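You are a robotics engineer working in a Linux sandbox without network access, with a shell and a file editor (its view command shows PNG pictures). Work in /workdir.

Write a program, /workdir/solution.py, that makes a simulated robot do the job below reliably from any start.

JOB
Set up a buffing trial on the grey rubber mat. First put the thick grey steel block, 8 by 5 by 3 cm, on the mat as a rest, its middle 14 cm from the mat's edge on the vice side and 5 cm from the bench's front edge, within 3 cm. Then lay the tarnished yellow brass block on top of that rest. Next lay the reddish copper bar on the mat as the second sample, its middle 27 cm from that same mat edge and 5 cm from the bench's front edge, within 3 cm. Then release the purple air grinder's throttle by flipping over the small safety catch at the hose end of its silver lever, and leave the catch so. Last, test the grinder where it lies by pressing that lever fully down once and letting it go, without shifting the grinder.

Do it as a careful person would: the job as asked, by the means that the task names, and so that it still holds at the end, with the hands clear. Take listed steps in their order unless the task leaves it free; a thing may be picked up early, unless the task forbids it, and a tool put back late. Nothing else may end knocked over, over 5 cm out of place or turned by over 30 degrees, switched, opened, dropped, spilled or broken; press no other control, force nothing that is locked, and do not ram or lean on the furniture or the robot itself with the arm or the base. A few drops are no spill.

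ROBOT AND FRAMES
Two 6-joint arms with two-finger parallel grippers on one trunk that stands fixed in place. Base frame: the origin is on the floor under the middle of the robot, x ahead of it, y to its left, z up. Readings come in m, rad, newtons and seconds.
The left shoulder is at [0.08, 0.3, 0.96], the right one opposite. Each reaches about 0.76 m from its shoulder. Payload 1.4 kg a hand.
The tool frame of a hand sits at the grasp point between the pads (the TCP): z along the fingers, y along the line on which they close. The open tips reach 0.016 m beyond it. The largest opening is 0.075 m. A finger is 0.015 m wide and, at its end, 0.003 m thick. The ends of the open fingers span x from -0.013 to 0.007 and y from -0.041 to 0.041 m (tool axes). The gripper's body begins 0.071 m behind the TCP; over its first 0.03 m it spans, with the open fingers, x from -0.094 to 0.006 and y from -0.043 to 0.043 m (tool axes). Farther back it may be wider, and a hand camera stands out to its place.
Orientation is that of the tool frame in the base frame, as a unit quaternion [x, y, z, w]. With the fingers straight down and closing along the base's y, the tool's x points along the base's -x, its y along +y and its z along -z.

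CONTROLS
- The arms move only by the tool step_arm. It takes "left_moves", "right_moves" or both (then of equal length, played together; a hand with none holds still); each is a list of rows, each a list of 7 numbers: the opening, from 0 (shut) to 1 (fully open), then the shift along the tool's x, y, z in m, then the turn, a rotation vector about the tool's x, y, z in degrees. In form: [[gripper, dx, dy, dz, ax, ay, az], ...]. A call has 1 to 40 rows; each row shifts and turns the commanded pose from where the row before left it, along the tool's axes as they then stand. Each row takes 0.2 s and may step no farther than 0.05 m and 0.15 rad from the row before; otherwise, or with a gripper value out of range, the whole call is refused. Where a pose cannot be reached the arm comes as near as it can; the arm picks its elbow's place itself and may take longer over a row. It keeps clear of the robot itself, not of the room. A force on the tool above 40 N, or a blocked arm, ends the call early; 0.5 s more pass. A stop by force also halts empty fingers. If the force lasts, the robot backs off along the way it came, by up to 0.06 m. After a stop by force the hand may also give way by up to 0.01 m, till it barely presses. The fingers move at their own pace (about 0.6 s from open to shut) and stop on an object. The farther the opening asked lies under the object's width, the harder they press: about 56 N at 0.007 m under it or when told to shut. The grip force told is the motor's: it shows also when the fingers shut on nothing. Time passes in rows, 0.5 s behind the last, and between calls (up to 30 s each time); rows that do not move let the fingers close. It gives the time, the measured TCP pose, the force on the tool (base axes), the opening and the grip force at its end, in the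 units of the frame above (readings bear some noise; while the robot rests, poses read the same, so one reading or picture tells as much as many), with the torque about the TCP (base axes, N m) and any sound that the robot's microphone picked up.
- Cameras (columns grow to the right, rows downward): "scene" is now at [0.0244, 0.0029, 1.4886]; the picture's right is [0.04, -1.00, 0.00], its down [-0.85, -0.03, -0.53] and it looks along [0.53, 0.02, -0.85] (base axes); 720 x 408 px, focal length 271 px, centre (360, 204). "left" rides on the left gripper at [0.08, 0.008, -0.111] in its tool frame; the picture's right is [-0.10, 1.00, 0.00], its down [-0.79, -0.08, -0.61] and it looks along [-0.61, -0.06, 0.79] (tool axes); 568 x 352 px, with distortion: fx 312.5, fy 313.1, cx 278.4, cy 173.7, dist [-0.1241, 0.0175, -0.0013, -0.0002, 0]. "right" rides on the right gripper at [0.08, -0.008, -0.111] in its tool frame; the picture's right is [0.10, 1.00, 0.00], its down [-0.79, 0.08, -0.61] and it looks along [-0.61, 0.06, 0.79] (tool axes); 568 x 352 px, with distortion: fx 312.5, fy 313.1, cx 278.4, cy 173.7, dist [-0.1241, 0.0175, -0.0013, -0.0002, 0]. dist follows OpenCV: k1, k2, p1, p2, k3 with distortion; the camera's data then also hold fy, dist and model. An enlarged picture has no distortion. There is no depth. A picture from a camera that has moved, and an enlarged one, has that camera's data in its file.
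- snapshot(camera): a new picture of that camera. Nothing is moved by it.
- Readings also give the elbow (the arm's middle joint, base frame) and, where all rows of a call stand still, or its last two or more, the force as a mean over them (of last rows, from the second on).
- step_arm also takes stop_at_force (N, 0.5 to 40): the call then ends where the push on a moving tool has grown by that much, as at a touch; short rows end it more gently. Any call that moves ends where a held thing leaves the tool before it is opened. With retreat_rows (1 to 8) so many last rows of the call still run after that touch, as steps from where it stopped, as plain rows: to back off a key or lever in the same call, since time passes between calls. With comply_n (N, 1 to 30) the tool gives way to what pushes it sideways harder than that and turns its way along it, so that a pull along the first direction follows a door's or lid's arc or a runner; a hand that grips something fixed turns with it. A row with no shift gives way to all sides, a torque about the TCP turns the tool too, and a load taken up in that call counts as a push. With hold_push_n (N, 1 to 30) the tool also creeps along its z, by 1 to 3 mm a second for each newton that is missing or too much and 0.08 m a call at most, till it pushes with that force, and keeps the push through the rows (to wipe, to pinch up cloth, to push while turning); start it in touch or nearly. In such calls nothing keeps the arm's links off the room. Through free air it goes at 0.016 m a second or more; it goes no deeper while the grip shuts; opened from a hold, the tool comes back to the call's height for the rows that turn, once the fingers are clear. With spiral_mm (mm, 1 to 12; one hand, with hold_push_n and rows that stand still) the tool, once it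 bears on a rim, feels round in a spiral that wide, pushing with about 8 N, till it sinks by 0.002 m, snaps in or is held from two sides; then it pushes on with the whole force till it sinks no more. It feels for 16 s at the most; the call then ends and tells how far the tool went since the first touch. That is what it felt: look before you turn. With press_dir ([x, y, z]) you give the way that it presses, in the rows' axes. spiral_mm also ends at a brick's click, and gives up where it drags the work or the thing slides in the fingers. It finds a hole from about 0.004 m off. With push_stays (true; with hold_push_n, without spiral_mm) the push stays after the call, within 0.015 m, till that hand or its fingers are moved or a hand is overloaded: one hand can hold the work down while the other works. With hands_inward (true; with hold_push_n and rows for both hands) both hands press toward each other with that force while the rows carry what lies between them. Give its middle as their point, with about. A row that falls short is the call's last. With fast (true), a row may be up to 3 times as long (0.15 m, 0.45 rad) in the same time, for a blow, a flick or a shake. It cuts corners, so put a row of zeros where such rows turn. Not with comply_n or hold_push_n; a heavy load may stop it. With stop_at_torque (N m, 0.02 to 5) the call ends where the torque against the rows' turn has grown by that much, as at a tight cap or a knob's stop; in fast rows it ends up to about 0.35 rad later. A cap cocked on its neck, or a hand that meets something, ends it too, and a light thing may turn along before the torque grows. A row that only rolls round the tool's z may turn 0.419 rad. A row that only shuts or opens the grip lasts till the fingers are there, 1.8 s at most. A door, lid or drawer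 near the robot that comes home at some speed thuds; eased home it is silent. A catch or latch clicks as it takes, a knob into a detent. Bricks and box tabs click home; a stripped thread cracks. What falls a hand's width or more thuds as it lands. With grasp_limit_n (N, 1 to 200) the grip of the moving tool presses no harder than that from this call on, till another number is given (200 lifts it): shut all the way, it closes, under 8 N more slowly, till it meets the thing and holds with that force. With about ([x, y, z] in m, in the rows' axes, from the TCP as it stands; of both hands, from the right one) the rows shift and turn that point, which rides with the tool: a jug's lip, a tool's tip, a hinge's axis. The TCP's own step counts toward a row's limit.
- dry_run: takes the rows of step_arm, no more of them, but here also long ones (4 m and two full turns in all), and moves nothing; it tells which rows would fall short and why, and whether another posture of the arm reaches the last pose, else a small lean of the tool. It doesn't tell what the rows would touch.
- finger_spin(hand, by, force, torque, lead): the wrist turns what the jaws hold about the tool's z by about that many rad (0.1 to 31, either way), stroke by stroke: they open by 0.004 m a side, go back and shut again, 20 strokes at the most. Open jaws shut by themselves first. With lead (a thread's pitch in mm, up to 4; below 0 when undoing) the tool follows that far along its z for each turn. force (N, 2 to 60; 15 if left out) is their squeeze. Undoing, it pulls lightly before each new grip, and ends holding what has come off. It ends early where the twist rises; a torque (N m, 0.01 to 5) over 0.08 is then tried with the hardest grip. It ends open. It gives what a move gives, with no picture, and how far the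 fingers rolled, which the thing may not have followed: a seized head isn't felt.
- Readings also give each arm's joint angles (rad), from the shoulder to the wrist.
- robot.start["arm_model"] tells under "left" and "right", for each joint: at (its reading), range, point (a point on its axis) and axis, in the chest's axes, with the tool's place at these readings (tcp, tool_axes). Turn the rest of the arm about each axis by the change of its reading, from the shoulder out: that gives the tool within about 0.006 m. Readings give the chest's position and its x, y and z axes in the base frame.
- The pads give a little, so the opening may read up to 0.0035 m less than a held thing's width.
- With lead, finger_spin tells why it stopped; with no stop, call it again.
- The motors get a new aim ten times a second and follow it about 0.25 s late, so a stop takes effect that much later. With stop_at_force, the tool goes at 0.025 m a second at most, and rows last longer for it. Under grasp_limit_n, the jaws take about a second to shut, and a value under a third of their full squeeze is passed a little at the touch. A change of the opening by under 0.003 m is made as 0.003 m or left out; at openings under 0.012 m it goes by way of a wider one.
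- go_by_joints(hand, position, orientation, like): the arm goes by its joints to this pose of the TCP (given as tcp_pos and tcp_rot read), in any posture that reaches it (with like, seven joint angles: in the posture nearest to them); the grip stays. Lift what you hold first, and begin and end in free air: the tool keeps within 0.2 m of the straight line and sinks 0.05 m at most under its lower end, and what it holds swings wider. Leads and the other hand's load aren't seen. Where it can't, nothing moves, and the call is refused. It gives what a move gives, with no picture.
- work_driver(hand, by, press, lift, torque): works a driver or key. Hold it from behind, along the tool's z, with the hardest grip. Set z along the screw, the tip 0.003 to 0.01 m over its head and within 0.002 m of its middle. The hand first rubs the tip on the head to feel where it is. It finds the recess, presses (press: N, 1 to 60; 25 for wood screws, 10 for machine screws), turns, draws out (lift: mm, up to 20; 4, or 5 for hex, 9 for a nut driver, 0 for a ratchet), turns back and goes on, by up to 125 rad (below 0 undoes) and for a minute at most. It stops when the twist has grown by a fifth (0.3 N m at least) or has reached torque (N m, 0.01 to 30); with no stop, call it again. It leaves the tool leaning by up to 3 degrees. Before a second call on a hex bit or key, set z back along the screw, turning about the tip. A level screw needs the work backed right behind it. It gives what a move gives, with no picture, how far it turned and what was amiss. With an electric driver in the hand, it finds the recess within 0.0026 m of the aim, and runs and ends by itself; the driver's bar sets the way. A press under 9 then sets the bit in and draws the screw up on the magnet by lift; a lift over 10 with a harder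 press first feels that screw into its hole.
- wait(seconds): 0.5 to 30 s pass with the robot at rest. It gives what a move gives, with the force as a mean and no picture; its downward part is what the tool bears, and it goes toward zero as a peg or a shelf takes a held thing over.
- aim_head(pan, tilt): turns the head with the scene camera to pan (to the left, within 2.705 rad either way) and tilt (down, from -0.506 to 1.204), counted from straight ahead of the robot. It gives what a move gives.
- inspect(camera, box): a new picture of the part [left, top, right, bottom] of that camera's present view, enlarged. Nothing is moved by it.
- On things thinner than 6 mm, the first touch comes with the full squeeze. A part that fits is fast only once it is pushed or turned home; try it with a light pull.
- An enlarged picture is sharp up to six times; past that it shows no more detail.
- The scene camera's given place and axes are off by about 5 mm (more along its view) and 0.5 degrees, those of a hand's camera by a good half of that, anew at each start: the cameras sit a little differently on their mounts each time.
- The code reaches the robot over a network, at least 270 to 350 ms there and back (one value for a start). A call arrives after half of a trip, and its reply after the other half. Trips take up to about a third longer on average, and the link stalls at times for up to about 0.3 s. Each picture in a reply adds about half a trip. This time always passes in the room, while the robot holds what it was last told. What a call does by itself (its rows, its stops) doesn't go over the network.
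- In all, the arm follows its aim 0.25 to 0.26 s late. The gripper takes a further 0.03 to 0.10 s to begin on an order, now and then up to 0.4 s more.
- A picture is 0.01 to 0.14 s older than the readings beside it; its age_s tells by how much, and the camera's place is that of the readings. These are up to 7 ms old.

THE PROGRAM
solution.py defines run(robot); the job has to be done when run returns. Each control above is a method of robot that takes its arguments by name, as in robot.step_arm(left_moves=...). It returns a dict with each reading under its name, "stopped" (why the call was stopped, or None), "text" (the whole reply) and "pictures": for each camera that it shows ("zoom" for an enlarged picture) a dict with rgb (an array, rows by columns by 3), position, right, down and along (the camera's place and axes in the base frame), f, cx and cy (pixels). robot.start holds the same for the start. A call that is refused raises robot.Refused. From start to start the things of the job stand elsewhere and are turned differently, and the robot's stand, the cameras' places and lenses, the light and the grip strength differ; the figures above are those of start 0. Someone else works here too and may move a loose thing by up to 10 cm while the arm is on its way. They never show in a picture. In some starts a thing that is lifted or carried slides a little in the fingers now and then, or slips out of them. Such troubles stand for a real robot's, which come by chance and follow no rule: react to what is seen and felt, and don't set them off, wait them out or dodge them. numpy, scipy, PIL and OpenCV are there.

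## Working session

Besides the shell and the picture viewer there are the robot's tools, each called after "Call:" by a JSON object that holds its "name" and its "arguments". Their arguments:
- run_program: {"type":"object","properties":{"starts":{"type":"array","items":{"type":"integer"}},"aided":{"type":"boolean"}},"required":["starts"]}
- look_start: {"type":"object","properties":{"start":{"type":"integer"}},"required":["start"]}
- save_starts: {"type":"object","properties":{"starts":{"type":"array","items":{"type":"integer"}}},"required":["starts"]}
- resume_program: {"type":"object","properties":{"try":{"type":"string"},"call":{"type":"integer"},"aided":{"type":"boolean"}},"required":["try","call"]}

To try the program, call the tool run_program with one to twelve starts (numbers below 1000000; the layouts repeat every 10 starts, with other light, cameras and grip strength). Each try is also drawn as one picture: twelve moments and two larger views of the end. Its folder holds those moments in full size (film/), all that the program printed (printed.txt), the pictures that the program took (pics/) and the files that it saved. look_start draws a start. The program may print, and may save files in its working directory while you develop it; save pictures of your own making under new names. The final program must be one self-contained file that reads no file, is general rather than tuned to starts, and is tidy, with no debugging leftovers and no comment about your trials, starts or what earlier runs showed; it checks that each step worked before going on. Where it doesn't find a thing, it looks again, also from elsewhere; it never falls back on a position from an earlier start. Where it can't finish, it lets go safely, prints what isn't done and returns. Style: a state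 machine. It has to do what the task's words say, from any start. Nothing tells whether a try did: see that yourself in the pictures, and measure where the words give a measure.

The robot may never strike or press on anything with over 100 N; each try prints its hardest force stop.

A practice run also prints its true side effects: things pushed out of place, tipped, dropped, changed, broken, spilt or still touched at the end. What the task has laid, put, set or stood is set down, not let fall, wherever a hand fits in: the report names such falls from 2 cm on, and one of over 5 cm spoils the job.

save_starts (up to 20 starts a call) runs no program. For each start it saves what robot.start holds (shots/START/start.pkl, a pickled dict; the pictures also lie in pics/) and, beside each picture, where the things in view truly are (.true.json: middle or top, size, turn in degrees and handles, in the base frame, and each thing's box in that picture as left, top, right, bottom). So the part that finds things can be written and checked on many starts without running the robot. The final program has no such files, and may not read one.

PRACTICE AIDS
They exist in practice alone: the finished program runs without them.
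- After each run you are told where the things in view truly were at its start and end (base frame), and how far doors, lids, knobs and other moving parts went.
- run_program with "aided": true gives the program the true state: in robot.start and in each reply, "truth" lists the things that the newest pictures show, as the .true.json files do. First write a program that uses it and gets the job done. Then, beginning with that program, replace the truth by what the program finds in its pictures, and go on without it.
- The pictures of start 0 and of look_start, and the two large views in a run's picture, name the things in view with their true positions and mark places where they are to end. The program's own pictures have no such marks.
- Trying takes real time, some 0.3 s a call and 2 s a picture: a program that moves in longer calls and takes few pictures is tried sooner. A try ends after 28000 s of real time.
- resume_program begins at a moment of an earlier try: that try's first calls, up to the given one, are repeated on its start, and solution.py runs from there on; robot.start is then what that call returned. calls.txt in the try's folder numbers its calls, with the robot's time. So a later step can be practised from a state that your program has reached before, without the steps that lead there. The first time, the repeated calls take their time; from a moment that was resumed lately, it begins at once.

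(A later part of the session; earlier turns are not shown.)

```bash
cd /workdir && wc -l src/*.py && cat src/i_tool.py src/j_job.py
```

```text
  116 src/a_head.py
  152 src/b_view.py
  331 src/c_find.py
  172 src/d_body.py
  178 src/e_arm.py
  221 src/f_bench.py
  136 src/g_sight.py
  280 src/h_plan.py
   91 src/i_tool.py
  311 src/j_job.py
 1988 total

# ---------------------------------------------------------------- working the grinder

CATCH_HOLD = np.array([0.0, -0.002, 0.013])  # where the fingertips go, in the catch's frame


def twist_catch(arm, grinder, start, lean):
    """Turns the pinched catch about its hinge until it clicks; gives the lean reached.
    A pure twist, unlike a push, does not shove the grinder along the mat."""
    pivot = catch_frame(grinder, 0).p + arm.reading.p - start.p
    held, done = Pose(arm.reading.p, arm.aim.R), 0.0
    for goal in CATCH_FLIPPED - lean + np.radians([-10, -5, -2, 1, 4, 7]):
        if goal > done:
            angles = np.linspace(done, goal, 2 + int((goal - done) / 0.045))[1:]
            arm.play([held.nudged(np.r_[0, 0, 0, angle * grinder.R[:, 1]], pivot) for angle in angles])
            done = goal
            if arm.clicked and goal > CATCH_FLIPPED - lean - 0.15:
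                break
    return lean + done


def leave_catch(arm, grinder, lean):
    """Draws the slightly opened fingers out along the catch; the lower one has little room."""
    arm.set_opening(0.008)
    out = catch_frame(grinder, lean).R[:, 2]
    arm.close_in(arm.pose.moved(0.02 * out), step=0.003)
    arm.close_in(arm.pose.moved(0.015 * UP))


class Throttle:
    """One stroke of the lever. The push grows in steps while the fingertips are kept over the
    grinder's axis, since it would roll away under a push from aside."""

    TOUCH, STEP = 1.5, 1.4  # N
    LASTING = 7.2  # N; a harder push must never stand still, or the arm counts as blocked
    SPRING = 10.0  # how much the lever's force grows per rad, as a share of its preload

    def __init__(self, arm, grinder, grasp):
        self.arm, self.found, self.grasp = arm, grinder, grasp
        self.grinder = righted(grinder)
        self.offset = np.zeros(3)
        self.force = self.angle = 0.0
        self.clicked = False

    def play(self, frames, forces):
        aims = [(frame @ self.grasp).moved(self.offset) for frame in frames]
        try:
            self.arm.play([Pose(*self.arm.as_read(aim.p, aim.R)) for aim in aims],
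                          [-force * frame.R[:, 2] for frame, force in zip(frames, forces)])
        finally:
            self.clicked |= self.arm.clicked
        self.force = forces[-1]

    def stroke(self, angles, forces):
        self.play([lever_frame(self.grinder, angle) for angle in angles], forces)

    def touch(self):
        """Lays the fingertips on the lever, rolls it to the top and feels how high it stands."""
        shares = np.r_[0, 0, np.linspace(0, 1, 4)]
        self.play([lever_frame(righted(self.found, share), 0) for share in shares], np.r_[0.7, [self.TOUCH] * 5])
        rest = lever_frame(self.grinder, 0)
        height = rest.to_local(self.arm.tip)[2]
        if abs(height) > 0.007:
            raise Setback("the fingertips did not meet the lever")
        self.offset = height * rest.R[:, 2]

    def angles(self, forces):
        """How far the lever should yield to other pushes than the present one."""
        return np.clip((forces / self.force * (1 + self.SPRING * self.angle) - 1) / self.SPRING, 0, LEVER_TRAVEL)

    def press(self):
        rest = lever_frame(self.grinder, 0).moved(self.offset)
        while self.force + self.STEP < self.LASTING and self.angle < 0.9 * LEVER_TRAVEL:
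            self.stroke([self.angle] * 2, self.force + self.STEP * np.array([0.5, 1]))
            ahead, aside, height = rest.to_local(self.arm.tip)
            if abs(aside) > 0.007:
                raise Setback("the grinder rolls away under the fingertips")
            self.angle = np.clip(-height / (0.094 + ahead), 0, LEVER_TRAVEL)
            self.offset = self.offset - 0.6 * aside * rest.R[:, 1]
        needed = 1 + 1.15 * self.force * (1 + self.SPRING * LEVER_TRAVEL) / (1 + self.SPRING * self.angle)
        for peak in (needed, 1.4 * needed):
            rising = np.linspace(self.force, peak - 0.6, 2 + int((peak - self.force) / 1.5))
            forces = np.r_[rising[1:], peak, rising[::-1]]
            self.stroke(self.angles(forces), forces)
            if self.clicked:
                return
        raise Setback("the lever did not click")

    def release(self):
        forces = np.linspace(self.force, 0, 8)
        self.stroke(self.angles(forces), forces)


# ---------------------------------------------------------------- the job

class Job:
    """The state machine: each state is a method that returns the next state, or None at the end."""

    SETBACKS = 16
    SEARCHES = 8
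    SPOTS = ((0.11, 0.11), (0.11, -0.08), (0.11, -0.25))  # where a hand looks for what is missing

    def __init__(self, robot):
        self.head = Head(robot)
        self.arms = [Arm(robot, side) for side in ("left", "right")]
        self.arm = None  # the arm that is out over the bench
        self.lookout = None
        self.bench = None
        self.move = None
        self.load = None  # the held piece, in the tool frame
        self.grasp = None  # the hand's pose in the frame of the catch or the lever
        self.tested = False
        self.setbacks = self.searches = 0
        self.step, self.retries = None, 0

    def run(self):
        state = self.begin
        while state:
            try:
                state = state()
            except Setback as setback:
                print(f"{state.__name__}: {setback}")
                self.setbacks += 1
                self.retries += 1
                state = self.recover if self.setbacks <= self.SETBACKS + 4 else None
        undone = self.undone()
        print("Not done: " + ", ".join(undone) if undone else "All done.")

    def undone(self):
        """The steps that are still open, in their order."""
        bench = self.bench
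        steps = {name: bench and bench.in_place(name) for name in SIZES}
        steps["catch"] = bench and bench.lean is not None and bench.lean > CATCH_FLIPPED - 0.17
        steps["lever"] = self.tested
        return [name for name, done in steps.items() if not done]

    # -- states: looking and choosing

    def begin(self):
        for arm in self.arms:
            arm.withdraw()
            arm.set_opening(FULL_OPENING)
            calibrate_mount(arm)
        return self.survey

    def survey(self):
        self.bench = self.bench or self.head.find_bench()
        self.head.survey(self.bench)
        return self.choose

    def choose(self):
        undone, missing = self.undone(), self.bench.missing()
        if not undone or self.setbacks >= self.SETBACKS:
            return None
        if not missing:
            self.searches = 0
        elif self.searches < self.SEARCHES:
            self.searches += 1
            return self.scout if self.searches % 4 else self.turn_head
        if self.step != undone[0]:
            self.step, self.retries = undone[0], 0
        if (self.step if self.step in SIZES else "grinder") in missing:
            print("Not found: " + ", ".join(missing))
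            return None
        if self.step not in SIZES:
            return self.pinch if self.step == "catch" else self.touch
        in_the_way = self.step == "steel" and self.bench.stacked("brass")
        self.move = plan_move(self.bench, self.arms, self.arms, "brass" if in_the_way else self.step, self.retries, in_the_way)
        self.arm = self.move.grip.arm
        return self.reach

    def scout(self):
        """Looks for what is missing with a hand's camera."""
        spot = self.bench.edge.to_world((*self.SPOTS[self.searches % 4 - 1], 0.05))
        self.arm = min(self.arms, key=lambda arm: np.linalg.norm(spot - arm.linkage.base))
        self.look_out(spot, aimed(np.arctan2(*(spot - self.arm.linkage.base)[1::-1]), 0.3))
        self.bench.note_missing(self.sight(spot), spot)
        self.park()
        return self.choose

    def turn_head(self):
        former = self.bench
        self.bench = self.head.find_bench(self.searches // 4)
        self.bench.pieces, self.bench.lean = former.pieces, former.lean
        return self.survey

    # -- states: moving a piece

    def reach(self):
        arm, name = self.arm, self.move.name
        self.look_out(self.move.source.pose.p, self.pick_pose().R)
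        self.sight_piece(name)
        move = self.move = plan_move(self.bench, self.arms, [arm], name, self.retries, name != self.step)
        arm.set_opening(move.grip.opening(move.source.size))
        self.travel(standing_off(self.pick_pose()))
        self.sight_piece(name)
        return self.grip

    def grip(self):
        move, arm, found = self.move, self.arm, self.bench.pieces[self.move.name]
        arm.approach(self.pick_pose())
        self.load = move.grip.load(self.bench, found)
        move.source, move.grip = move.grip.squared(found), move.grip.square()
        arm.set_opening(0.0)
        self.check_hold()
        level = move.source.pose @ self.load.pose.inverse()
        arm.lift(level, LIFT, WEIGHTS[move.name])
        arm.settle(level.moved(LIFT * UP), 0.006)
        self.check_hold()
        return self.carry

    def carry(self):
        move, arm = self.move, self.arm
        self.travel(standing_off(self.put_pose().moved(LIFT * UP), 0.04))
        self.check_hold()
        view = hand_view(arm)
        self.load = refind_load(arm, view, self.load)
        view.hide(arm.pose.to_world(self.load.corners()), 6)
        if match_hand(arm, view, self.bench, move.target.pose.p, (move.name,)) and move.target.bottom > MAT_Z + 0.01:
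            shift = self.refind(view, "steel")
            move.target = Box(move.target.pose.moved(shift * (1, 1, 0)), move.target.size)
        return self.lay

    def lay(self):
        arm, contact = self.arm, self.put_pose()
        arm.close_in(contact.moved(LIFT * UP), step=0.006)
        arm.settle(contact.moved(0.022 * UP), 0.003)
        self.check_hold()
        arm.relax(arm.aims_toward(contact.moved(-0.002 * UP), 1.0, 0.004))
        if arm.pose.p[2] < contact.p[2] - 0.008:
            arm.lower()
        self.bench.pieces[self.move.name] = self.move.target
        return self.let_go

    def let_go(self):
        opening, self.load = self.move.grip.opening(self.load.size), None
        self.arm.set_opening(opening)
        return self.clear

    # -- states: the grinder

    def pinch(self):
        grinder, lean = self.bench.grinder, max(self.bench.lean, CATCH_LOCKED + 0.07)
        frames = [catch_frame(grinder, angle) for angle in np.linspace(lean, CATCH_FLIPPED, 3)]
        opening = np.interp(lean, (0.1, 0.6), (0.02, 0.01))
        self.arm, self.grasp = plan_touch(self.bench, self.arms, frames, CATCH_HOLD, opening,
                                          -np.pi / 2, 0.14, 0.75, self.retries)
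        contact = frames[0] @ self.grasp
        self.come_over(contact, opening, 0.02 * frames[0].R[:, 2])
        self.arm.close_in(contact)
        self.steer_to(contact)
        self.arm.set_opening(0.0)
        if not 0.0005 < self.arm.width < 0.006:
            self.arm.set_opening(opening)
            raise Setback("the catch is not between the fingertips")
        self.bench.lean = lean
        return self.flip

    def flip(self):
        grinder, lean = self.bench.grinder, self.bench.lean
        try:
            lean = twist_catch(self.arm, grinder, catch_frame(grinder, lean) @ self.grasp, lean)
            self.bench.lean = CATCH_FLIPPED if self.arm.clicked else None
        finally:
            leave_catch(self.arm, grinder, lean)
        return self.clear

    def touch(self):
        """A flat hand that points away from its shoulder is stiffest against the grinder's rolling."""
        grinder = self.bench.grinder
        frames = [lever_frame(grinder, 0), lever_frame(righted(grinder), LEVER_TRAVEL)]
        self.arm, self.grasp = plan_touch(self.bench, self.arms, frames, np.zeros(3), 0.004,
                                          -1.75, 0.22, 1.17, self.retries)
        contact = frames[0] @ self.grasp
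        self.come_over(contact, 0.004, 0.01 * UP)
        self.steer_to(contact.moved(0.006 * UP))
        self.arm.close_in(contact, step=0.003)
        return self.press

    def press(self):
        throttle = Throttle(self.arm, self.bench.grinder, self.grasp)
        try:
            throttle.touch()
            throttle.press()
            throttle.release()
        finally:
            self.tested = throttle.clicked
            self.arm.relax()
            self.arm.close_in(self.arm.pose.moved(0.025 * UP))
        return self.clear

    # -- states: getting clear

    def clear(self):
        self.park()
        return self.survey

    def recover(self):
        """What is still held is taken back to where it lay, or failing that lowered where it is."""
        if not self.arm:
            return self.survey if self.setbacks <= self.SETBACKS else None
        if self.load and self.holds():
            if self.arm.push.any() and self.move.target is not self.move.source:
                self.move.target = self.move.source
                return self.carry
            self.arm.relax()
            self.arm.lower()
            return self.let_go
        self.arm.relax()
        return self.let_go if self.load else self.clear

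    # -- shared by the states

    def pick_pose(self):
        return self.move.grip.pose(self.bench, self.bench.pieces[self.move.name])

    def put_pose(self):
        move = self.move
        pose = move.grip.pose(self.bench, move.target)
        held = Box(pose @ self.load.pose, self.load.size)
        shift = move.target.pose.p - held.pose.p
        shift[2] = move.target.bottom - held.corners()[:, 2].min()
        return pose.moved(shift)

    def travel(self, goal):
        without = (self.move.name,) if self.load else ()
        self.arm.follow(plan_route(self.arm, self.bench, goal, self.load, without), 0.018 if self.load else 0.03)

    def park(self):
        arm = self.arm
        if arm.tip[2] < MAT_Z + 0.1:
            arm.follow([standing_off(arm.pose, 0.05).moved(0.012 * UP)], 0.012)
        try:
            self.travel(arm.parked())
        except Setback:
            self.travel(self.lookout)
            self.travel(arm.parked())
        if not arm.matched:
            arm.error = np.zeros(6)
        arm.matched, self.arm = False, None

    def look_out(self, focus, axes):
        self.lookout = plan_lookout(self.arm, self.bench, focus, axes, self.retries)
        self.arm.set_opening(FULL_OPENING)
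        self.travel(self.lookout)

    def sight(self, focus, view=None):
        view = view or hand_view(self.arm)
        if not match_hand(self.arm, view, self.bench, focus):
            self.arm.matched = False
            raise Setback("the hand's picture does not match the bench")
        return view

    def refind(self, view, name):
        """Takes a piece's place from the hand's picture; gives how far that is from the known one."""
        known, found = self.bench.pieces[name], refind_piece(view, self.bench, name)
        if not found or np.linalg.norm(found.pose.p - known.pose.p) > 0.012:
            self.bench.pieces[name] = found or known
            raise Setback(f"the {name} is no longer where it was")
        self.bench.pieces[name] = found
        return found.pose.p - known.pose.p

    def sight_piece(self, name):
        self.refind(self.sight(self.bench.pieces[name].pose.p), name)

    def sight_grinder(self, focus):
        """Close up, the stack may hide the grinder; then the last sighting has to do."""
        view = hand_view(self.arm)
        if self.arm.matched and self.bench.grinder_support(view)[1] < 0.2:
            return
        if self.bench.grinder_support(self.sight(focus, view))[0] < 0.6:
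            raise Setback("the grinder is no longer where it was")

    def come_over(self, contact, opening, rise):
        """Brings the fingertips to hover over a part of the grinder."""
        grinder, arm, hover = self.bench.grinder, self.arm, contact.moved(rise)
        self.look_out(grinder.to_world((-0.03, 0.04, 0)), contact.R)
        self.sight_grinder(grinder.p)
        arm.set_opening(opening)
        self.travel(standing_off(hover, 0.015).moved(0.01 * UP))
        arm.close_in(hover)
        self.sight_grinder(contact.p)
        arm.settle(hover)

    def steer_to(self, goal):
        """Corrects the hand by sight until it is seen to be at the goal."""
        for _ in range(5):
            self.sight_grinder(goal.p)
            if np.linalg.norm(self.arm.pose.p - goal.p) < 0.002:
                return
            self.arm.close_in(goal, 0.8)

    def holds(self):
        return abs(self.arm.width + 0.001 - self.move.grip.width(self.load.size)) < 0.006

    def check_hold(self):
        if not self.holds():
            raise Setback(f"the {self.move.name} is not in the hand")


def run(robot):
    Job(robot).run()
```

```bash
cd /workdir && ls runs | tail -12 && cat dev/trace.py dev/dbg.py dev/build.sh dev/sum.sh
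```

```text
028_start5
029_start31
030_start3
030_start31
030_start32
030_start5
031_start3
031_start31
031_start32
031_start44
031_start46
031_start5
def _state(arm,g,tag=''):
    T={x['name']:x for x in arm.reply.get('truth') or []}
    txt=[l for l in arm.reply['text'].split('\n') if not l.startswith(('left_','right_','clock','chest','head','left joints','right joints','pictures','stops so'))]
    c=T.get('throttle safety catch',{}); d=T.get('air die grinder',{}).get('centre',(0,0,0)); _T.setdefault('g0',d)
    say('  ',tag,'tip',g.to_local(arm.tip)*1000,'w%.1f'%(arm.width*1000),'F%.1f'%np.linalg.norm(arm.push),'c',c.get('now'),'l',T.get('throttle lever',{}).get('now'),'g',(np.array(d)-_T['g0'])@g.R*1000,'roll',round(np.degrees(np.arcsin(c.get('axis',(0,0,0))[2]))),*txt)
def _p2(r,t,arm,*a,**k):
    fr=_sys._getframe(2); names=[]
    while fr: names.append(fr.f_code.co_name); fr=fr.f_back
    for n in ('twist_catch','leave_catch','release','press','steer_to'):
        if n in names: _state(arm,rolled(_T['job'].bench.grinder,0),n[:5]); break
_wrap(Arm,'play',_p2)
_wrap(None,'plan_touch',lambda r,t,*a: say('TOUCH',r[0].side,Rotation.from_matrix(r[1].R).as_euler('ZXY',degrees=True)))
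def experiment(robot):
    job=_T['job']=Job(robot); job.SETBACKS=_T.get('setbacks',5); job.run()


# ======== development harness ========
import pickle as _pk, sys as _sys, time as _time, traceback as _tb
from PIL import Image as _Im
np.set_printoptions(precision=1, suppress=True, linewidth=250)
_F=open('log.txt','w'); LOG=[]; _N=[0]; _T={}
def say(*a,**k): print(*a,file=_F,flush=True,**k)
def keep(tag, r):
    LOG.append((tag, r)); return r
def _draw(view, lines, pose=None, col=(0,255,0), im=None):
    if im is None:
        im=view.rgb.copy(); m=view.hidden>0.5; im[m]=(im[m]*0.7+np.array([0,0,60])).astype(np.uint8)
    if len(lines):
      for e in view.project(np.array(lines),pose):
        if np.abs(e).max()<1e4: cv2.line(im,tuple((e[0]*16).astype(int)),tuple((e[1]*16).astype(int)),col,1,cv2.LINE_AA,4)
    return im
def _save(im,tag,flip=True):
    _N[0]+=1; _Im.fromarray(im[::-1,::-1] if flip else im).save(f'd{_N[0]:02d}_{tag}.png'); return f'd{_N[0]:02d}'
def _wrap(owner,name,after):
    g=globals(); f=g[name] if owner is None else getattr(owner,name)
    def w(*a,**k):
        t=_time.time()
        try: r=f(*a,**k)
        except Setback:
            if name=='play': after(None,0,*a,**k)
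            raise
        after(r,_time.time()-t,*a,**k); return r
    w.__name__=name
    if owner is None: g[name]=w
    else: setattr(owner,name,w)
_take=Arm.take
def _tk(self,reply): _take(self,reply); self.reply=reply
Arm.take=_tk
def _play(r,t,arm,cmds,*a,**k):
    fr=_sys._getframe(2); names=[]
    while fr and len(names)<2:
        if fr.f_code.co_name not in('w','<lambda>'): names.append(fr.f_code.co_name)
        fr=fr.f_back
    rp=arm.reply
    txt=[l for l in rp['text'].split('\n') if not l.startswith(('left_','right_','clock','chest','head','left joints','right joints','pictures','stopped'))]
    tr=''
    for x in rp.get('truth') or []:
        if x['name']==_T.get('watch') and 'centre' in x: tr=f"T{np.array(x['centre'])*1000}"
    say(f" t{rp['clock']:5.1f} {arm.side[0]} {'<'.join(names)[:22]} n{len(cmds)} p{arm.pose.p*1000} lag{(arm.reading.p-cmds[-1].p)*1000}{np.degrees(turn_vector(arm.reading.R@cmds[-1].R.T))} w{arm.width*1000:.1f}",rp['stopped'] or '', *txt,tr)
_wrap(Arm,'play',_play)
import copy as _cp
_mh=match_hand
def match_hand(arm,view,bench,focus,without=(),**k):
    keep('match',dict(rgb=view.rgb,f=view.f,centre=view.centre,pose=(view.pose.p,view.pose.R),hidden=view.hidden>0.5,reading=(arm.reading.p,arm.reading.R),error=arm.error,matched=arm.matched,focus=focus,without=without,bench=_flat(bench),side=arm.side,mount=arm.mount,width=arm.width))
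    before=view.pose; t=_time.time(); r=_mh(arm,view,bench,focus,without,**k)
    L,w=bench.landmarks(view.pose.p,without); ok=(view.pose.to_local(L)[...,2]>0.04).all(axis=1); L,w=L[ok],w[ok]
    n=_save(_draw(view,L,im=_draw(view,L,before,(255,0,0))),'match')
    say(f"MATCH {n} {r} firm {edge_support(view,L,w)[0]:.2f} err {arm.error[:3]*1000}{np.degrees(arm.error[3:])} {_time.time()-t:.1f}s"); return r
def _flat(b):
    P=lambda q:None if q is None else (q.p,q.R)
    return dict(mat=P(b.mat),edge=P(b.edge),vice=P(b.vice),grinder=P(b.grinder),grey=b.grey,pieces={n:(P(x.pose),x.size) for n,x in b.pieces.items()})
def _refind(r,t,view,bench,name):
    k=bench.pieces[name]
    say('REFIND',name,None if r is None else ((r.pose.p-k.pose.p)*1000,round(np.degrees(r.pose.yaw-k.pose.yaw),1),round(fit_piece(view,name,r,bench.grey_in(view),(2,2))[1],2)))
_wrap(None,'refind_piece',_refind)
def _load(r,t,arm,view,load):
    cam=arm.pose.inverse()@view.pose
    n=_save(_draw(view,r.edges(cam.p)[0],cam,im=_draw(view,load.edges(cam.p)[0],cam,(255,0,0))),'load')
    say('LOAD',n,(arm.pose.R@(r.pose.p-load.pose.p))*1000,np.degrees(turn_vector(r.pose.R@load.pose.R.T)),round(edge_support(view,*r.edges(cam.p),cam)[0],2))
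_wrap(None,'refind_load',_load)
_hp=hand_picture
def hand_picture(arm,*a,**k):
    r=_hp(arm,*a,**k); _T['pic']=r; return r
def _mount(r,t,arm):
    v,cam=_T['pic']; n=_save(_draw(v,finger_outline(arm.width),cam.moved(arm.mount)),'mount'); say('MOUNT',n,arm.side,r,arm.mount*1000)
_wrap(None,'calibrate_mount',_mount)
def _survey(r,t,head,b):
    v=b.overview; L=b.landmarks(v.pose.p)[0]; n=_save(_draw(v,np.concatenate([L,b.vice.to_world(vice_outline(None)[0])])),'survey',False)
    say('SURVEY',n,f'{t:.0f}s','edge',b.edge.p*1000,round(np.degrees(b.edge.yaw),1),'vice',b.edge.to_local(b.vice.p)*1000,'grinder',b.grinder and (b.edge.to_local(b.grinder.p)*1000,'%.0f roll %.0f lean %s'%(np.degrees(b.grinder.yaw),np.degrees(np.arcsin(b.grinder.R[2,1])),None if b.lean is None else round(np.degrees(b.lean)))),*[f"{k}{b.edge.to_local(x.pose.p)*1000}{np.degrees(wrap(x.pose.yaw,np.pi)):.0f}" for k,x in b.pieces.items()])
_wrap(Head,'survey',_survey)
def _plan(m,t,b,arms,takers,name,*a):
    _T['watch']={'steel':'rough steel block','brass':'tarnished brass block','copper':'tarnished copper bar'}[name]
    g=m.grip; say('PLAN',name,g.arm.side,'q',g.quarter,'t%.0f s%.0f l%.0f'%tuple(np.degrees([g.tilt,g.skew,g.lean])),'to',b.edge.to_local(m.target.pose.p)*1000,round(np.degrees(m.target.pose.yaw)),f'{t:.0f}s')
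_wrap(None,'plan_move',_plan)
_wrap(Head,'confirm',lambda r,t,h,b,name,box:say('    confirm',name,round(r[1],2),(r[0].pose.p-box.pose.p)*1000))
_print=print
def print(*a,**k):
    _print(*a,**k)
    if 'file' not in k: _print('PRINT',*a,file=_F,flush=True)
_run=run
def run(robot):
    try: globals().get('experiment',_run)(robot)
    except Exception: say(_tb.format_exc()); _print('EXCEPTION',_tb.format_exc()[-300:])
    finally: _pk.dump(LOG, open('log.pkl','wb'))
#!/bin/bash
cd /workdir; cat src/*.py dev/dbg.py "$@" > solution.py; python -m py_compile solution.py && rm -rf __pycache__
#!/bin/bash
# usage: sum.sh RUN_PREFIX  -> compact log
for d in /workdir/runs/$1*; do echo "== $(basename $d)"; grep -v "^ t\|^MOUNT\|^   \|^MATCH.*True firm 0.[89]\|^REFIND.*float\|^SURVEY" $d/log.txt | sed 's/np.float64//; s/array//; s/  */ /g; s/\[ /[/g' | cut -c1-${2:-150} | uniq; grep "^SURVEY" $d/log.txt | tail -1 | sed 's/ edge.*grinder/ g/; s/array//; s/  */ /g; s/\[ /[/g'; grep "^ t" $d/log.txt | tail -1 | cut -c1-7; done
```

```bash
cd /workdir && for s in 5 3; do echo == $s; grep -n "TOUCH" runs/031_start$s/log.txt; awk '/TOUCH/{c++} c>=2' runs/031_start$s/log.txt | sed 's/np.float64//; s/array//; s/  */ /g; s/\[ /[/g' | cut -c1-230 | head -60; done
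```

```text
== 5
193:TOUCH right [-90.   0. 115.]
233:TOUCH right [-87.7   0.  115. ]
TOUCH right [-87.7 0. 115. ]
 t513.8 r set_opening<look_out n1 p[198.8 -484.2 1047.7] lag[0.5 -2.2 -2.8][0. 0.3 -0. ] w75.0 T[547. -253. 896.]
 t519.3 r follow<travel n19 p[536.8 -80.9 1016.8] lag[0.3 -0.4 0.4][0.4 -0.1 -0.3] w75.0 T[547. -253. 896.]
MATCH d41 True firm 0.95 err [1.1 2. -6. ][-1.7 1.7 1. ] 1.8s
 t524.3 r set_opening<come_over n1 p[531.9 -84.9 1020. ] lag[0.7 -0. -0. ][0.1 -0.2 -0.1] w3.2 T[547. -253. 896.]
 t526.4 r follow<travel n5 p[641.4 -48.9 985.1] lag[-0.4 -0.7 -2.1][0.3 -0.1 0. ] w3.2 T[547. -253. 896.]
 t528.0 r close_in<come_over n4 p[656.9 -47.9 973.7] lag[1.1 0.7 0.6][0.4 -0.4 0.1] w3.2 T[547. -253. 896.]
MATCH d42 True firm 0.97 err [4.2 8.5 -10.6][-2.1 1.7 0.7] 1.4s
 t532.8 r close_in<settle n2 p[656.4 -47.3 963.6] lag[1.2 0.9 -6. ][0. 0. 0.1] w3.2 T[547. -253. 896.]
 t534.1 r close_in<settle n2 p[655. -50.4 970.9] lag[0.6 -0.6 -4.6][0.1 0.1 0.2] w3.2 T[547. -253. 896.]
MATCH d43 True firm 0.97 err [5. 7.9 -11.4][-2.1 1.3 1.2] 1.5s
 t539.0 r close_in<steer_to n1 p[654.9 -50.3 970.7] lag[0. -1.3 -1.8][-0.2 0.3 -0. ] w3.2 T[547. -253. 896.]
 steer tip [17.9 0.4 51.8] w3.2 F0.0 c 63.8 l -0.0 g [-0.2 1. 1. ] roll -6
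MATCH d44 True firm 0.98 err [5.7 6.1 -10.5][-2.3 1. 1.2] 1.4s
 t543.6 r close_in<steer_to n1 p[655.9 -50.7 969.2] lag[0.5 -2.2 -0.3][-0.3 0.1 0. ] w3.2 T[547. -253. 896.]
 steer tip [17.6 -0.8 50.3] w3.2 F0.0 c 63.8 l -0.0 g [-0.2 1. 1. ] roll -6
MATCH d45 True firm 0.97 err [6.2 5.2 -10.6][-2.2 1.2 1.4] 1.0s
 t547.4 r close_in<steer_to n1 p[656.3 -50.8 969.1] lag[1.1 -3.2 1.4][-0.3 0. 0.2] w3.2 T[547. -253. 896.]
 steer tip [17.7 -1.1 50.2] w3.2 F0.0 c 63.8 l -0.0 g [-0.2 1. 1. ] roll -6
MATCH d46 True firm 0.96 err [6.4 4.5 -10.7][-2.2 1.3 1.3] 1.1s
 t551.4 r close_in<steer_to n1 p[655.2 -48.5 968.1] lag[0.7 -1.9 1.9][-0.4 -0.1 0.2] w3.2 T[547. -253. 896.]
 steer tip [19.7 0.4 49.2] w3.2 F0.0 c 63.8 l -0.0 g [-0.2 1. 1. ] roll -6
MATCH d47 True firm 0.97 err [6.5 4.8 -10.6][-2.3 1.3 1.4] 1.5s
 t556.3 r close_in<touch n3 p[656.9 -48.4 962.7] lag[2.1 -0.9 3.7][0. -0.4 0.1] w3.2 T[547. -253. 896.]
 t558.3 r play<touch n6 p[658.1 -49.6 963.2] lag[2.4 -0.4 1.4][0.5 -0.7 -0.2] w3.2 T[547. -253. 896.]
 press tip [19.2 -2.8 44.4] w3.2 F1.5 c 63.9 l -0.0 g [-1. -0.2 1. ] roll -5
 t559.9 r play<stroke n2 p[657.9 -49.2 963.8] lag[2.1 0.3 -1.1][0.3 -0.6 -0.1] w3.2 T[547. -253. 896.]
 press tip [19.6 -2.6 45. ] w3.2 F2.9 c 64.0 l -0.0 g [-1. -0.2 1. ] roll -5
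 t561.5 r play<stroke n2 p[656.8 -47.2 963.7] lag[2.2 2. -2. ][0.5 -0.5 0.3] w3.2 T[547. -253. 896.]
 press tip [21.5 -1.1 44.9] w3.2 F4.3 c 64.1 l -0.0 g [-1. -0.2 1. ] roll -5
 t562.7 r play<stroke n2 p[656.8 -46.5 963.6] lag[2.6 2.5 -2.9][0.6 -0.6 0.5] w3.2 T[547. -253. 896.]
 press tip [22.2 -1.1 44.9] w3.2 F5.7 c 64.1 l 0.0 g [-1. -0.2 1. ] roll -5
 t563.9 r play<stroke n2 p[655.7 -45.3 963.2] lag[1.9 3.6 -4.1][0.6 -0.5 0.5] w3.2 T[547. -253. 896.]
 press tip [23.2 0.3 44.5] w3.2 F7.1 c 64.2 l 0.3 g [-0.2 1. 1. ] roll -6
 t566.1 r play<stroke n24 p[649.8 -43.8 937.7] lag[-3. 5.2 -25.3][-6.5 2.3 0.3] w3.2 stopped in row 7 (right hand): the force on the tool passed its limit at 40 N (the readings are from after the stop); the commanded pose is now t
 press tip [22.3 6.7 18.5] w3.2 F0.0 c 64.3 l -0.0 g [-0.1 18.2 -1. ] roll -53 heard: click stopped in row 7 (right hand): the force on the tool passed its limit at 40 N (the readings are from after the stop); the commanded pose i
 t567.3 r relax<press n2 p[649.7 -43.7 937.8] lag[-0.1 0.1 0.1][0. 0. 0.] w3.2 stops so far: 1, the hardest at 40 N T[547. -253. 896.]
 press tip [22.4 6.8 18.6] w3.2 F0.0 c 64.3 l -0.0 g [-0.1 18.2 -1. ] roll -53
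 t569.3 r close_in<press n6 p[643.9 -46.4 948.8] lag[-5.9 -2.6 -13.9][-1.5 3.1 0.4] w3.2 stops so far: 1, the hardest at 40 N T[547. -253. 896.]
 press tip [18.4 12.6 29.1] w3.2 F0.0 c 64.4 l -0.0 g [-0.6 21.2 -2. ] roll -60
PRINT press: the right arm was stopped in row 7 (right hand): the force on the tool passed its limit at 40 N (the readings are from after the stop); the commanded pose is now the measured one
 t570.5 r relax<recover n2 p[643.6 -46.4 949.4] lag[-6.2 -2.6 -13.3][-1.6 3.2 0.4] w3.2 stops so far: 1, the hardest at 40 N T[547. -253. 896.]
 t572.5 r follow<park n6 p[600.6 -38.9 994.8] lag[0.3 1.2 9.2][0.6 -0.4 0.5] w3.2 stops so far: 1, the hardest at 40 N T[547. -253. 896.]
 t578.6 r follow<travel n21 p[202.1 -485. 1050.4] lag[3.7 -1.4 0.9][0.6 -0.9 0.6] w3.2 stops so far: 1, the hardest at 40 N T[547. -253. 896.]
 confirm brass 0.97 [0.6 -0.2 0. ]
 confirm steel 0.93 [0.2 0.7 0. ]
 confirm copper 0.99 [0. 0.1 -0. ]
SURVEY d48 7s edge [499.9 21.4 880. ] 0.7 vice [2.5 325.1 -0. ] grinder (([144.7, -88.8, 29. ]), '80 roll -6 lean 47') brass[63.3 -135.9 48. ]68 steel[53.5 -136. 23. ]75 copper[50.7 -271.3 16. ]61
PRINT All done.
== 3
145:TOUCH right [-86.   0. 111.]
176:TOUCH left [-100.3    0.   115. ]
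TOUCH left [-100.3 0. 115. ]
 t391.7 l set_opening<look_out n1 p[186.8 493.7 1062.7] lag[1.4 2.3 0.9][0.2 0.1 -0.2] w74.9 T[495. -202. 896.]
 t398.7 l follow<travel n25 p[472.1 -6.4 1010.9] lag[0.5 1.8 -0.3][-0.1 0.4 0.3] w74.9 T[495. -202. 896.]
MATCH d27 True firm 0.95 err [-10.4 2.4 3.6][0.2 -1.5 1. ] 3.4s
 t405.6 l set_opening<come_over n1 p[468.9 -9.1 1013.7] lag[1.1 -0.3 0.6][-0. 0.2 -0. ] w4.6 T[495. -202. 896.]
 t407.9 l follow<travel n5 p[587.8 1. 987.3] lag[-0.7 -2.5 -2.2][-0.1 0.4 -0.3] w4.6 T[495. -202. 896.]
 t409.8 l close_in<come_over n5 p[600.1 1.5 971.8] lag[-1.2 -0.4 -2.2][-0. 0.5 -0.4] w4.6 T[495. -202. 896.]
MATCH d28 True firm 0.98 err [-15.2 2.9 4. ][-0.1 -1.2 1.4] 1.3s
 t414.6 l close_in<settle n1 p[600.4 -0.5 973.3] lag[-0.4 -0.7 -0.6][-0.3 0.1 -0.1] w4.6 T[495. -202. 896.]
MATCH d29 True firm 0.97 err [-15.2 2.9 3.9][-0.1 -1.2 1.5] 1.8s
 t419.9 l close_in<steer_to n1 p[601.2 -0.7 971.5] lag[0.2 -0.8 2. ][-0.5 -0. -0.2] w4.6 T[495. -202. 896.]
 steer tip [18.9 -4.3 51.6] w4.6 F0.0 c 64.3 l -0.0 g [0. 0. 0.] roll 5
MATCH d30 True firm 0.97 err [-14.8 3. 4.1][-0.1 -1. 1.6] 1.9s
 t424.6 l close_in<steer_to n1 p[601.2 0. 968.6] lag[0.5 -0.1 1.9][-0.4 0.1 -0.1] w4.6 T[495. -202. 896.]
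 steer tip [19.7 -4. 48.6] w4.6 F0.0 c 64.3 l -0.0 g [0. 0. 0.] roll 5
MATCH d31 True firm 0.96 err [-14.8 4. 4.1][-0. -1.1 1.7] 1.5s
 t430.5 l close_in<touch n2 p[601.3 -0.4 963.6] lag[0.6 -0.2 2.5][-0.2 0.2 0. ] w4.6 T[495. -202. 896.]
 t432.8 l play<touch n6 p[598. -1.8 962.7] lag[3.4 -2.2 0.6][-0.8 -0.4 -0.2] w4.6 T[495. -202. 896.]
 press tip [17.1 -2.3 43.7] w4.6 F1.5 c 64.4 l -0.0 g [-0.2 1. 0. ] roll 1
 t434.4 l play<stroke n2 p[597.3 -1.1 963.3] lag[2.4 -1.1 -1.4][-0.6 -0.3 -0.2] w4.6 T[495. -202. 896.]
 press tip [17.7 -1.4 44.3] w4.6 F2.9 c 64.4 l -0.0 g [-0.4 2. 0. ] roll 0
 t436.0 l play<stroke n2 p[594. 0.9 959.7] lag[0.8 0.7 -5.8][-0.1 0.4 0.1] w4.6 T[495. -202. 896.]
 press tip [19.1 2.3 40.6] w4.6 F4.3 c 64.5 l 2.6 g [-0.6 2.9 0. ] roll -4
 t437.7 l play<stroke n2 p[592.5 3.1 952.9] lag[-1.4 2.1 -10.1][0.9 1. 0.3] w4.6 T[495. -202. 896.]
 press tip [20.8 4.2 33.7] w4.6 F5.7 c 64.5 l 5.9 g [-0.4 7.1 0. ] roll -12
 t439.1 l play<stroke n2 p[594.2 3.6 946.6] lag[-1.8 1.4 -10.3][0.7 1.1 0. ] w4.6 heard: click, thud T[495. -202. 896.]
 press tip [20.8 2.7 27.5] w4.6 F7.1 c 64.5 l 9.7 g [-0.4 7.1 0. ] roll -12 heard: click, thud
 t441.7 l play<stroke n6 p[603.6 -0.9 960.4] lag[8.3 -4.7 13.9][-2. -3.5 0.5] w4.6 stopped in row 6 (left hand): the arm was blocked (hand on something outside); the commanded pose is now the measured one stops so far: 1 T[495. -2
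 press tip [17.4 -8.1 42.2] w4.6 F0.0 c 64.6 l 0.0 g [0.2 -6.1 0. ] roll 17 stopped in row 6 (left hand): the arm was blocked (hand on something outside); the commanded pose is now the measured one
 t442.9 l relax<press n2 p[603.6 -0.9 960.5] lag[0. 0. 0.1][0. 0. 0.] w4.6 stops so far: 1 T[495. -202. 896.]
 press tip [17.4 -8.1 42.3] w4.6 F0.0 c 64.6 l -0.0 g [0.2 -6.1 0. ] roll 17
 t445.0 l close_in<press n6 p[598.5 1.4 964.1] lag[-5.1 2.3 -21.3][1.6 3.3 -0.3] w4.6 stops so far: 1 T[495. -202. 896.]
 press tip [18.8 -2.1 45.3] w4.6 F0.0 c 64.7 l -0.0 g [-0.4 -3.1 0. ] roll 12
PRINT press: the left arm was stopped in row 6 (left hand): the arm was blocked (hand on something outside); the commanded pose is now the measured one
 t446.2 l relax<recover n2 p[598.5 1.5 964. ] lag[-5.1 2.4 -21.4][1.6 3.3 -0.3] w4.6 stops so far: 1 T[495. -202. 896.]
 t448.3 l follow<park n6 p[556.7 20.8 1002.1] lag[0.3 1.5 5.8][-0.2 -0.3 -0.2] w4.6 stops so far: 1 T[495. -202. 896.]
 t455.2 l follow<travel n23 p[176.2 492.1 1070. ] lag[-1. -0.3 5.8][0.1 -0.2 -0.2] w4.6 stops so far: 1 T[495. -202. 896.]
 confirm brass 0.99 [0. -0. -0.]
 confirm steel 0.72 [1.7 0.3 0. ]
 confirm steel 0.68 [5.4 -0.8 -0. ]
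 confirm steel 0.58 [-0.8 0.2 0. ]
 confirm steel 0.49 [-2.1 0.9 0. ]
 confirm steel 0.64 [-1.6 1. 0. ]
 confirm steel 0.57 [-0.4 -0.3 0. ]
 confirm steel 0.63 [1.4 1.4 -0. ]
 confirm steel 0.53 [0.2 -0.4 0. ]
 confirm steel 0.48 [-4.1 -0.3 0. ]
 confirm steel 0.52 [-0.1 -1. -0. ]
 confirm copper 0.99 [0. -0. 0.]
SURVEY d32 34s edge [443.2 72.5 880. ] -1.0 vice [4.9 321.2 -0. ] grinder (([162.8, -90.8, 29. ]), '79 roll 13 lean 50') brass[51.2 -142.9 48. ]-77 steel[52. -143.2 23. ]-84 copper[49.1 -267.4 16. ]66
PRINT All done.
```

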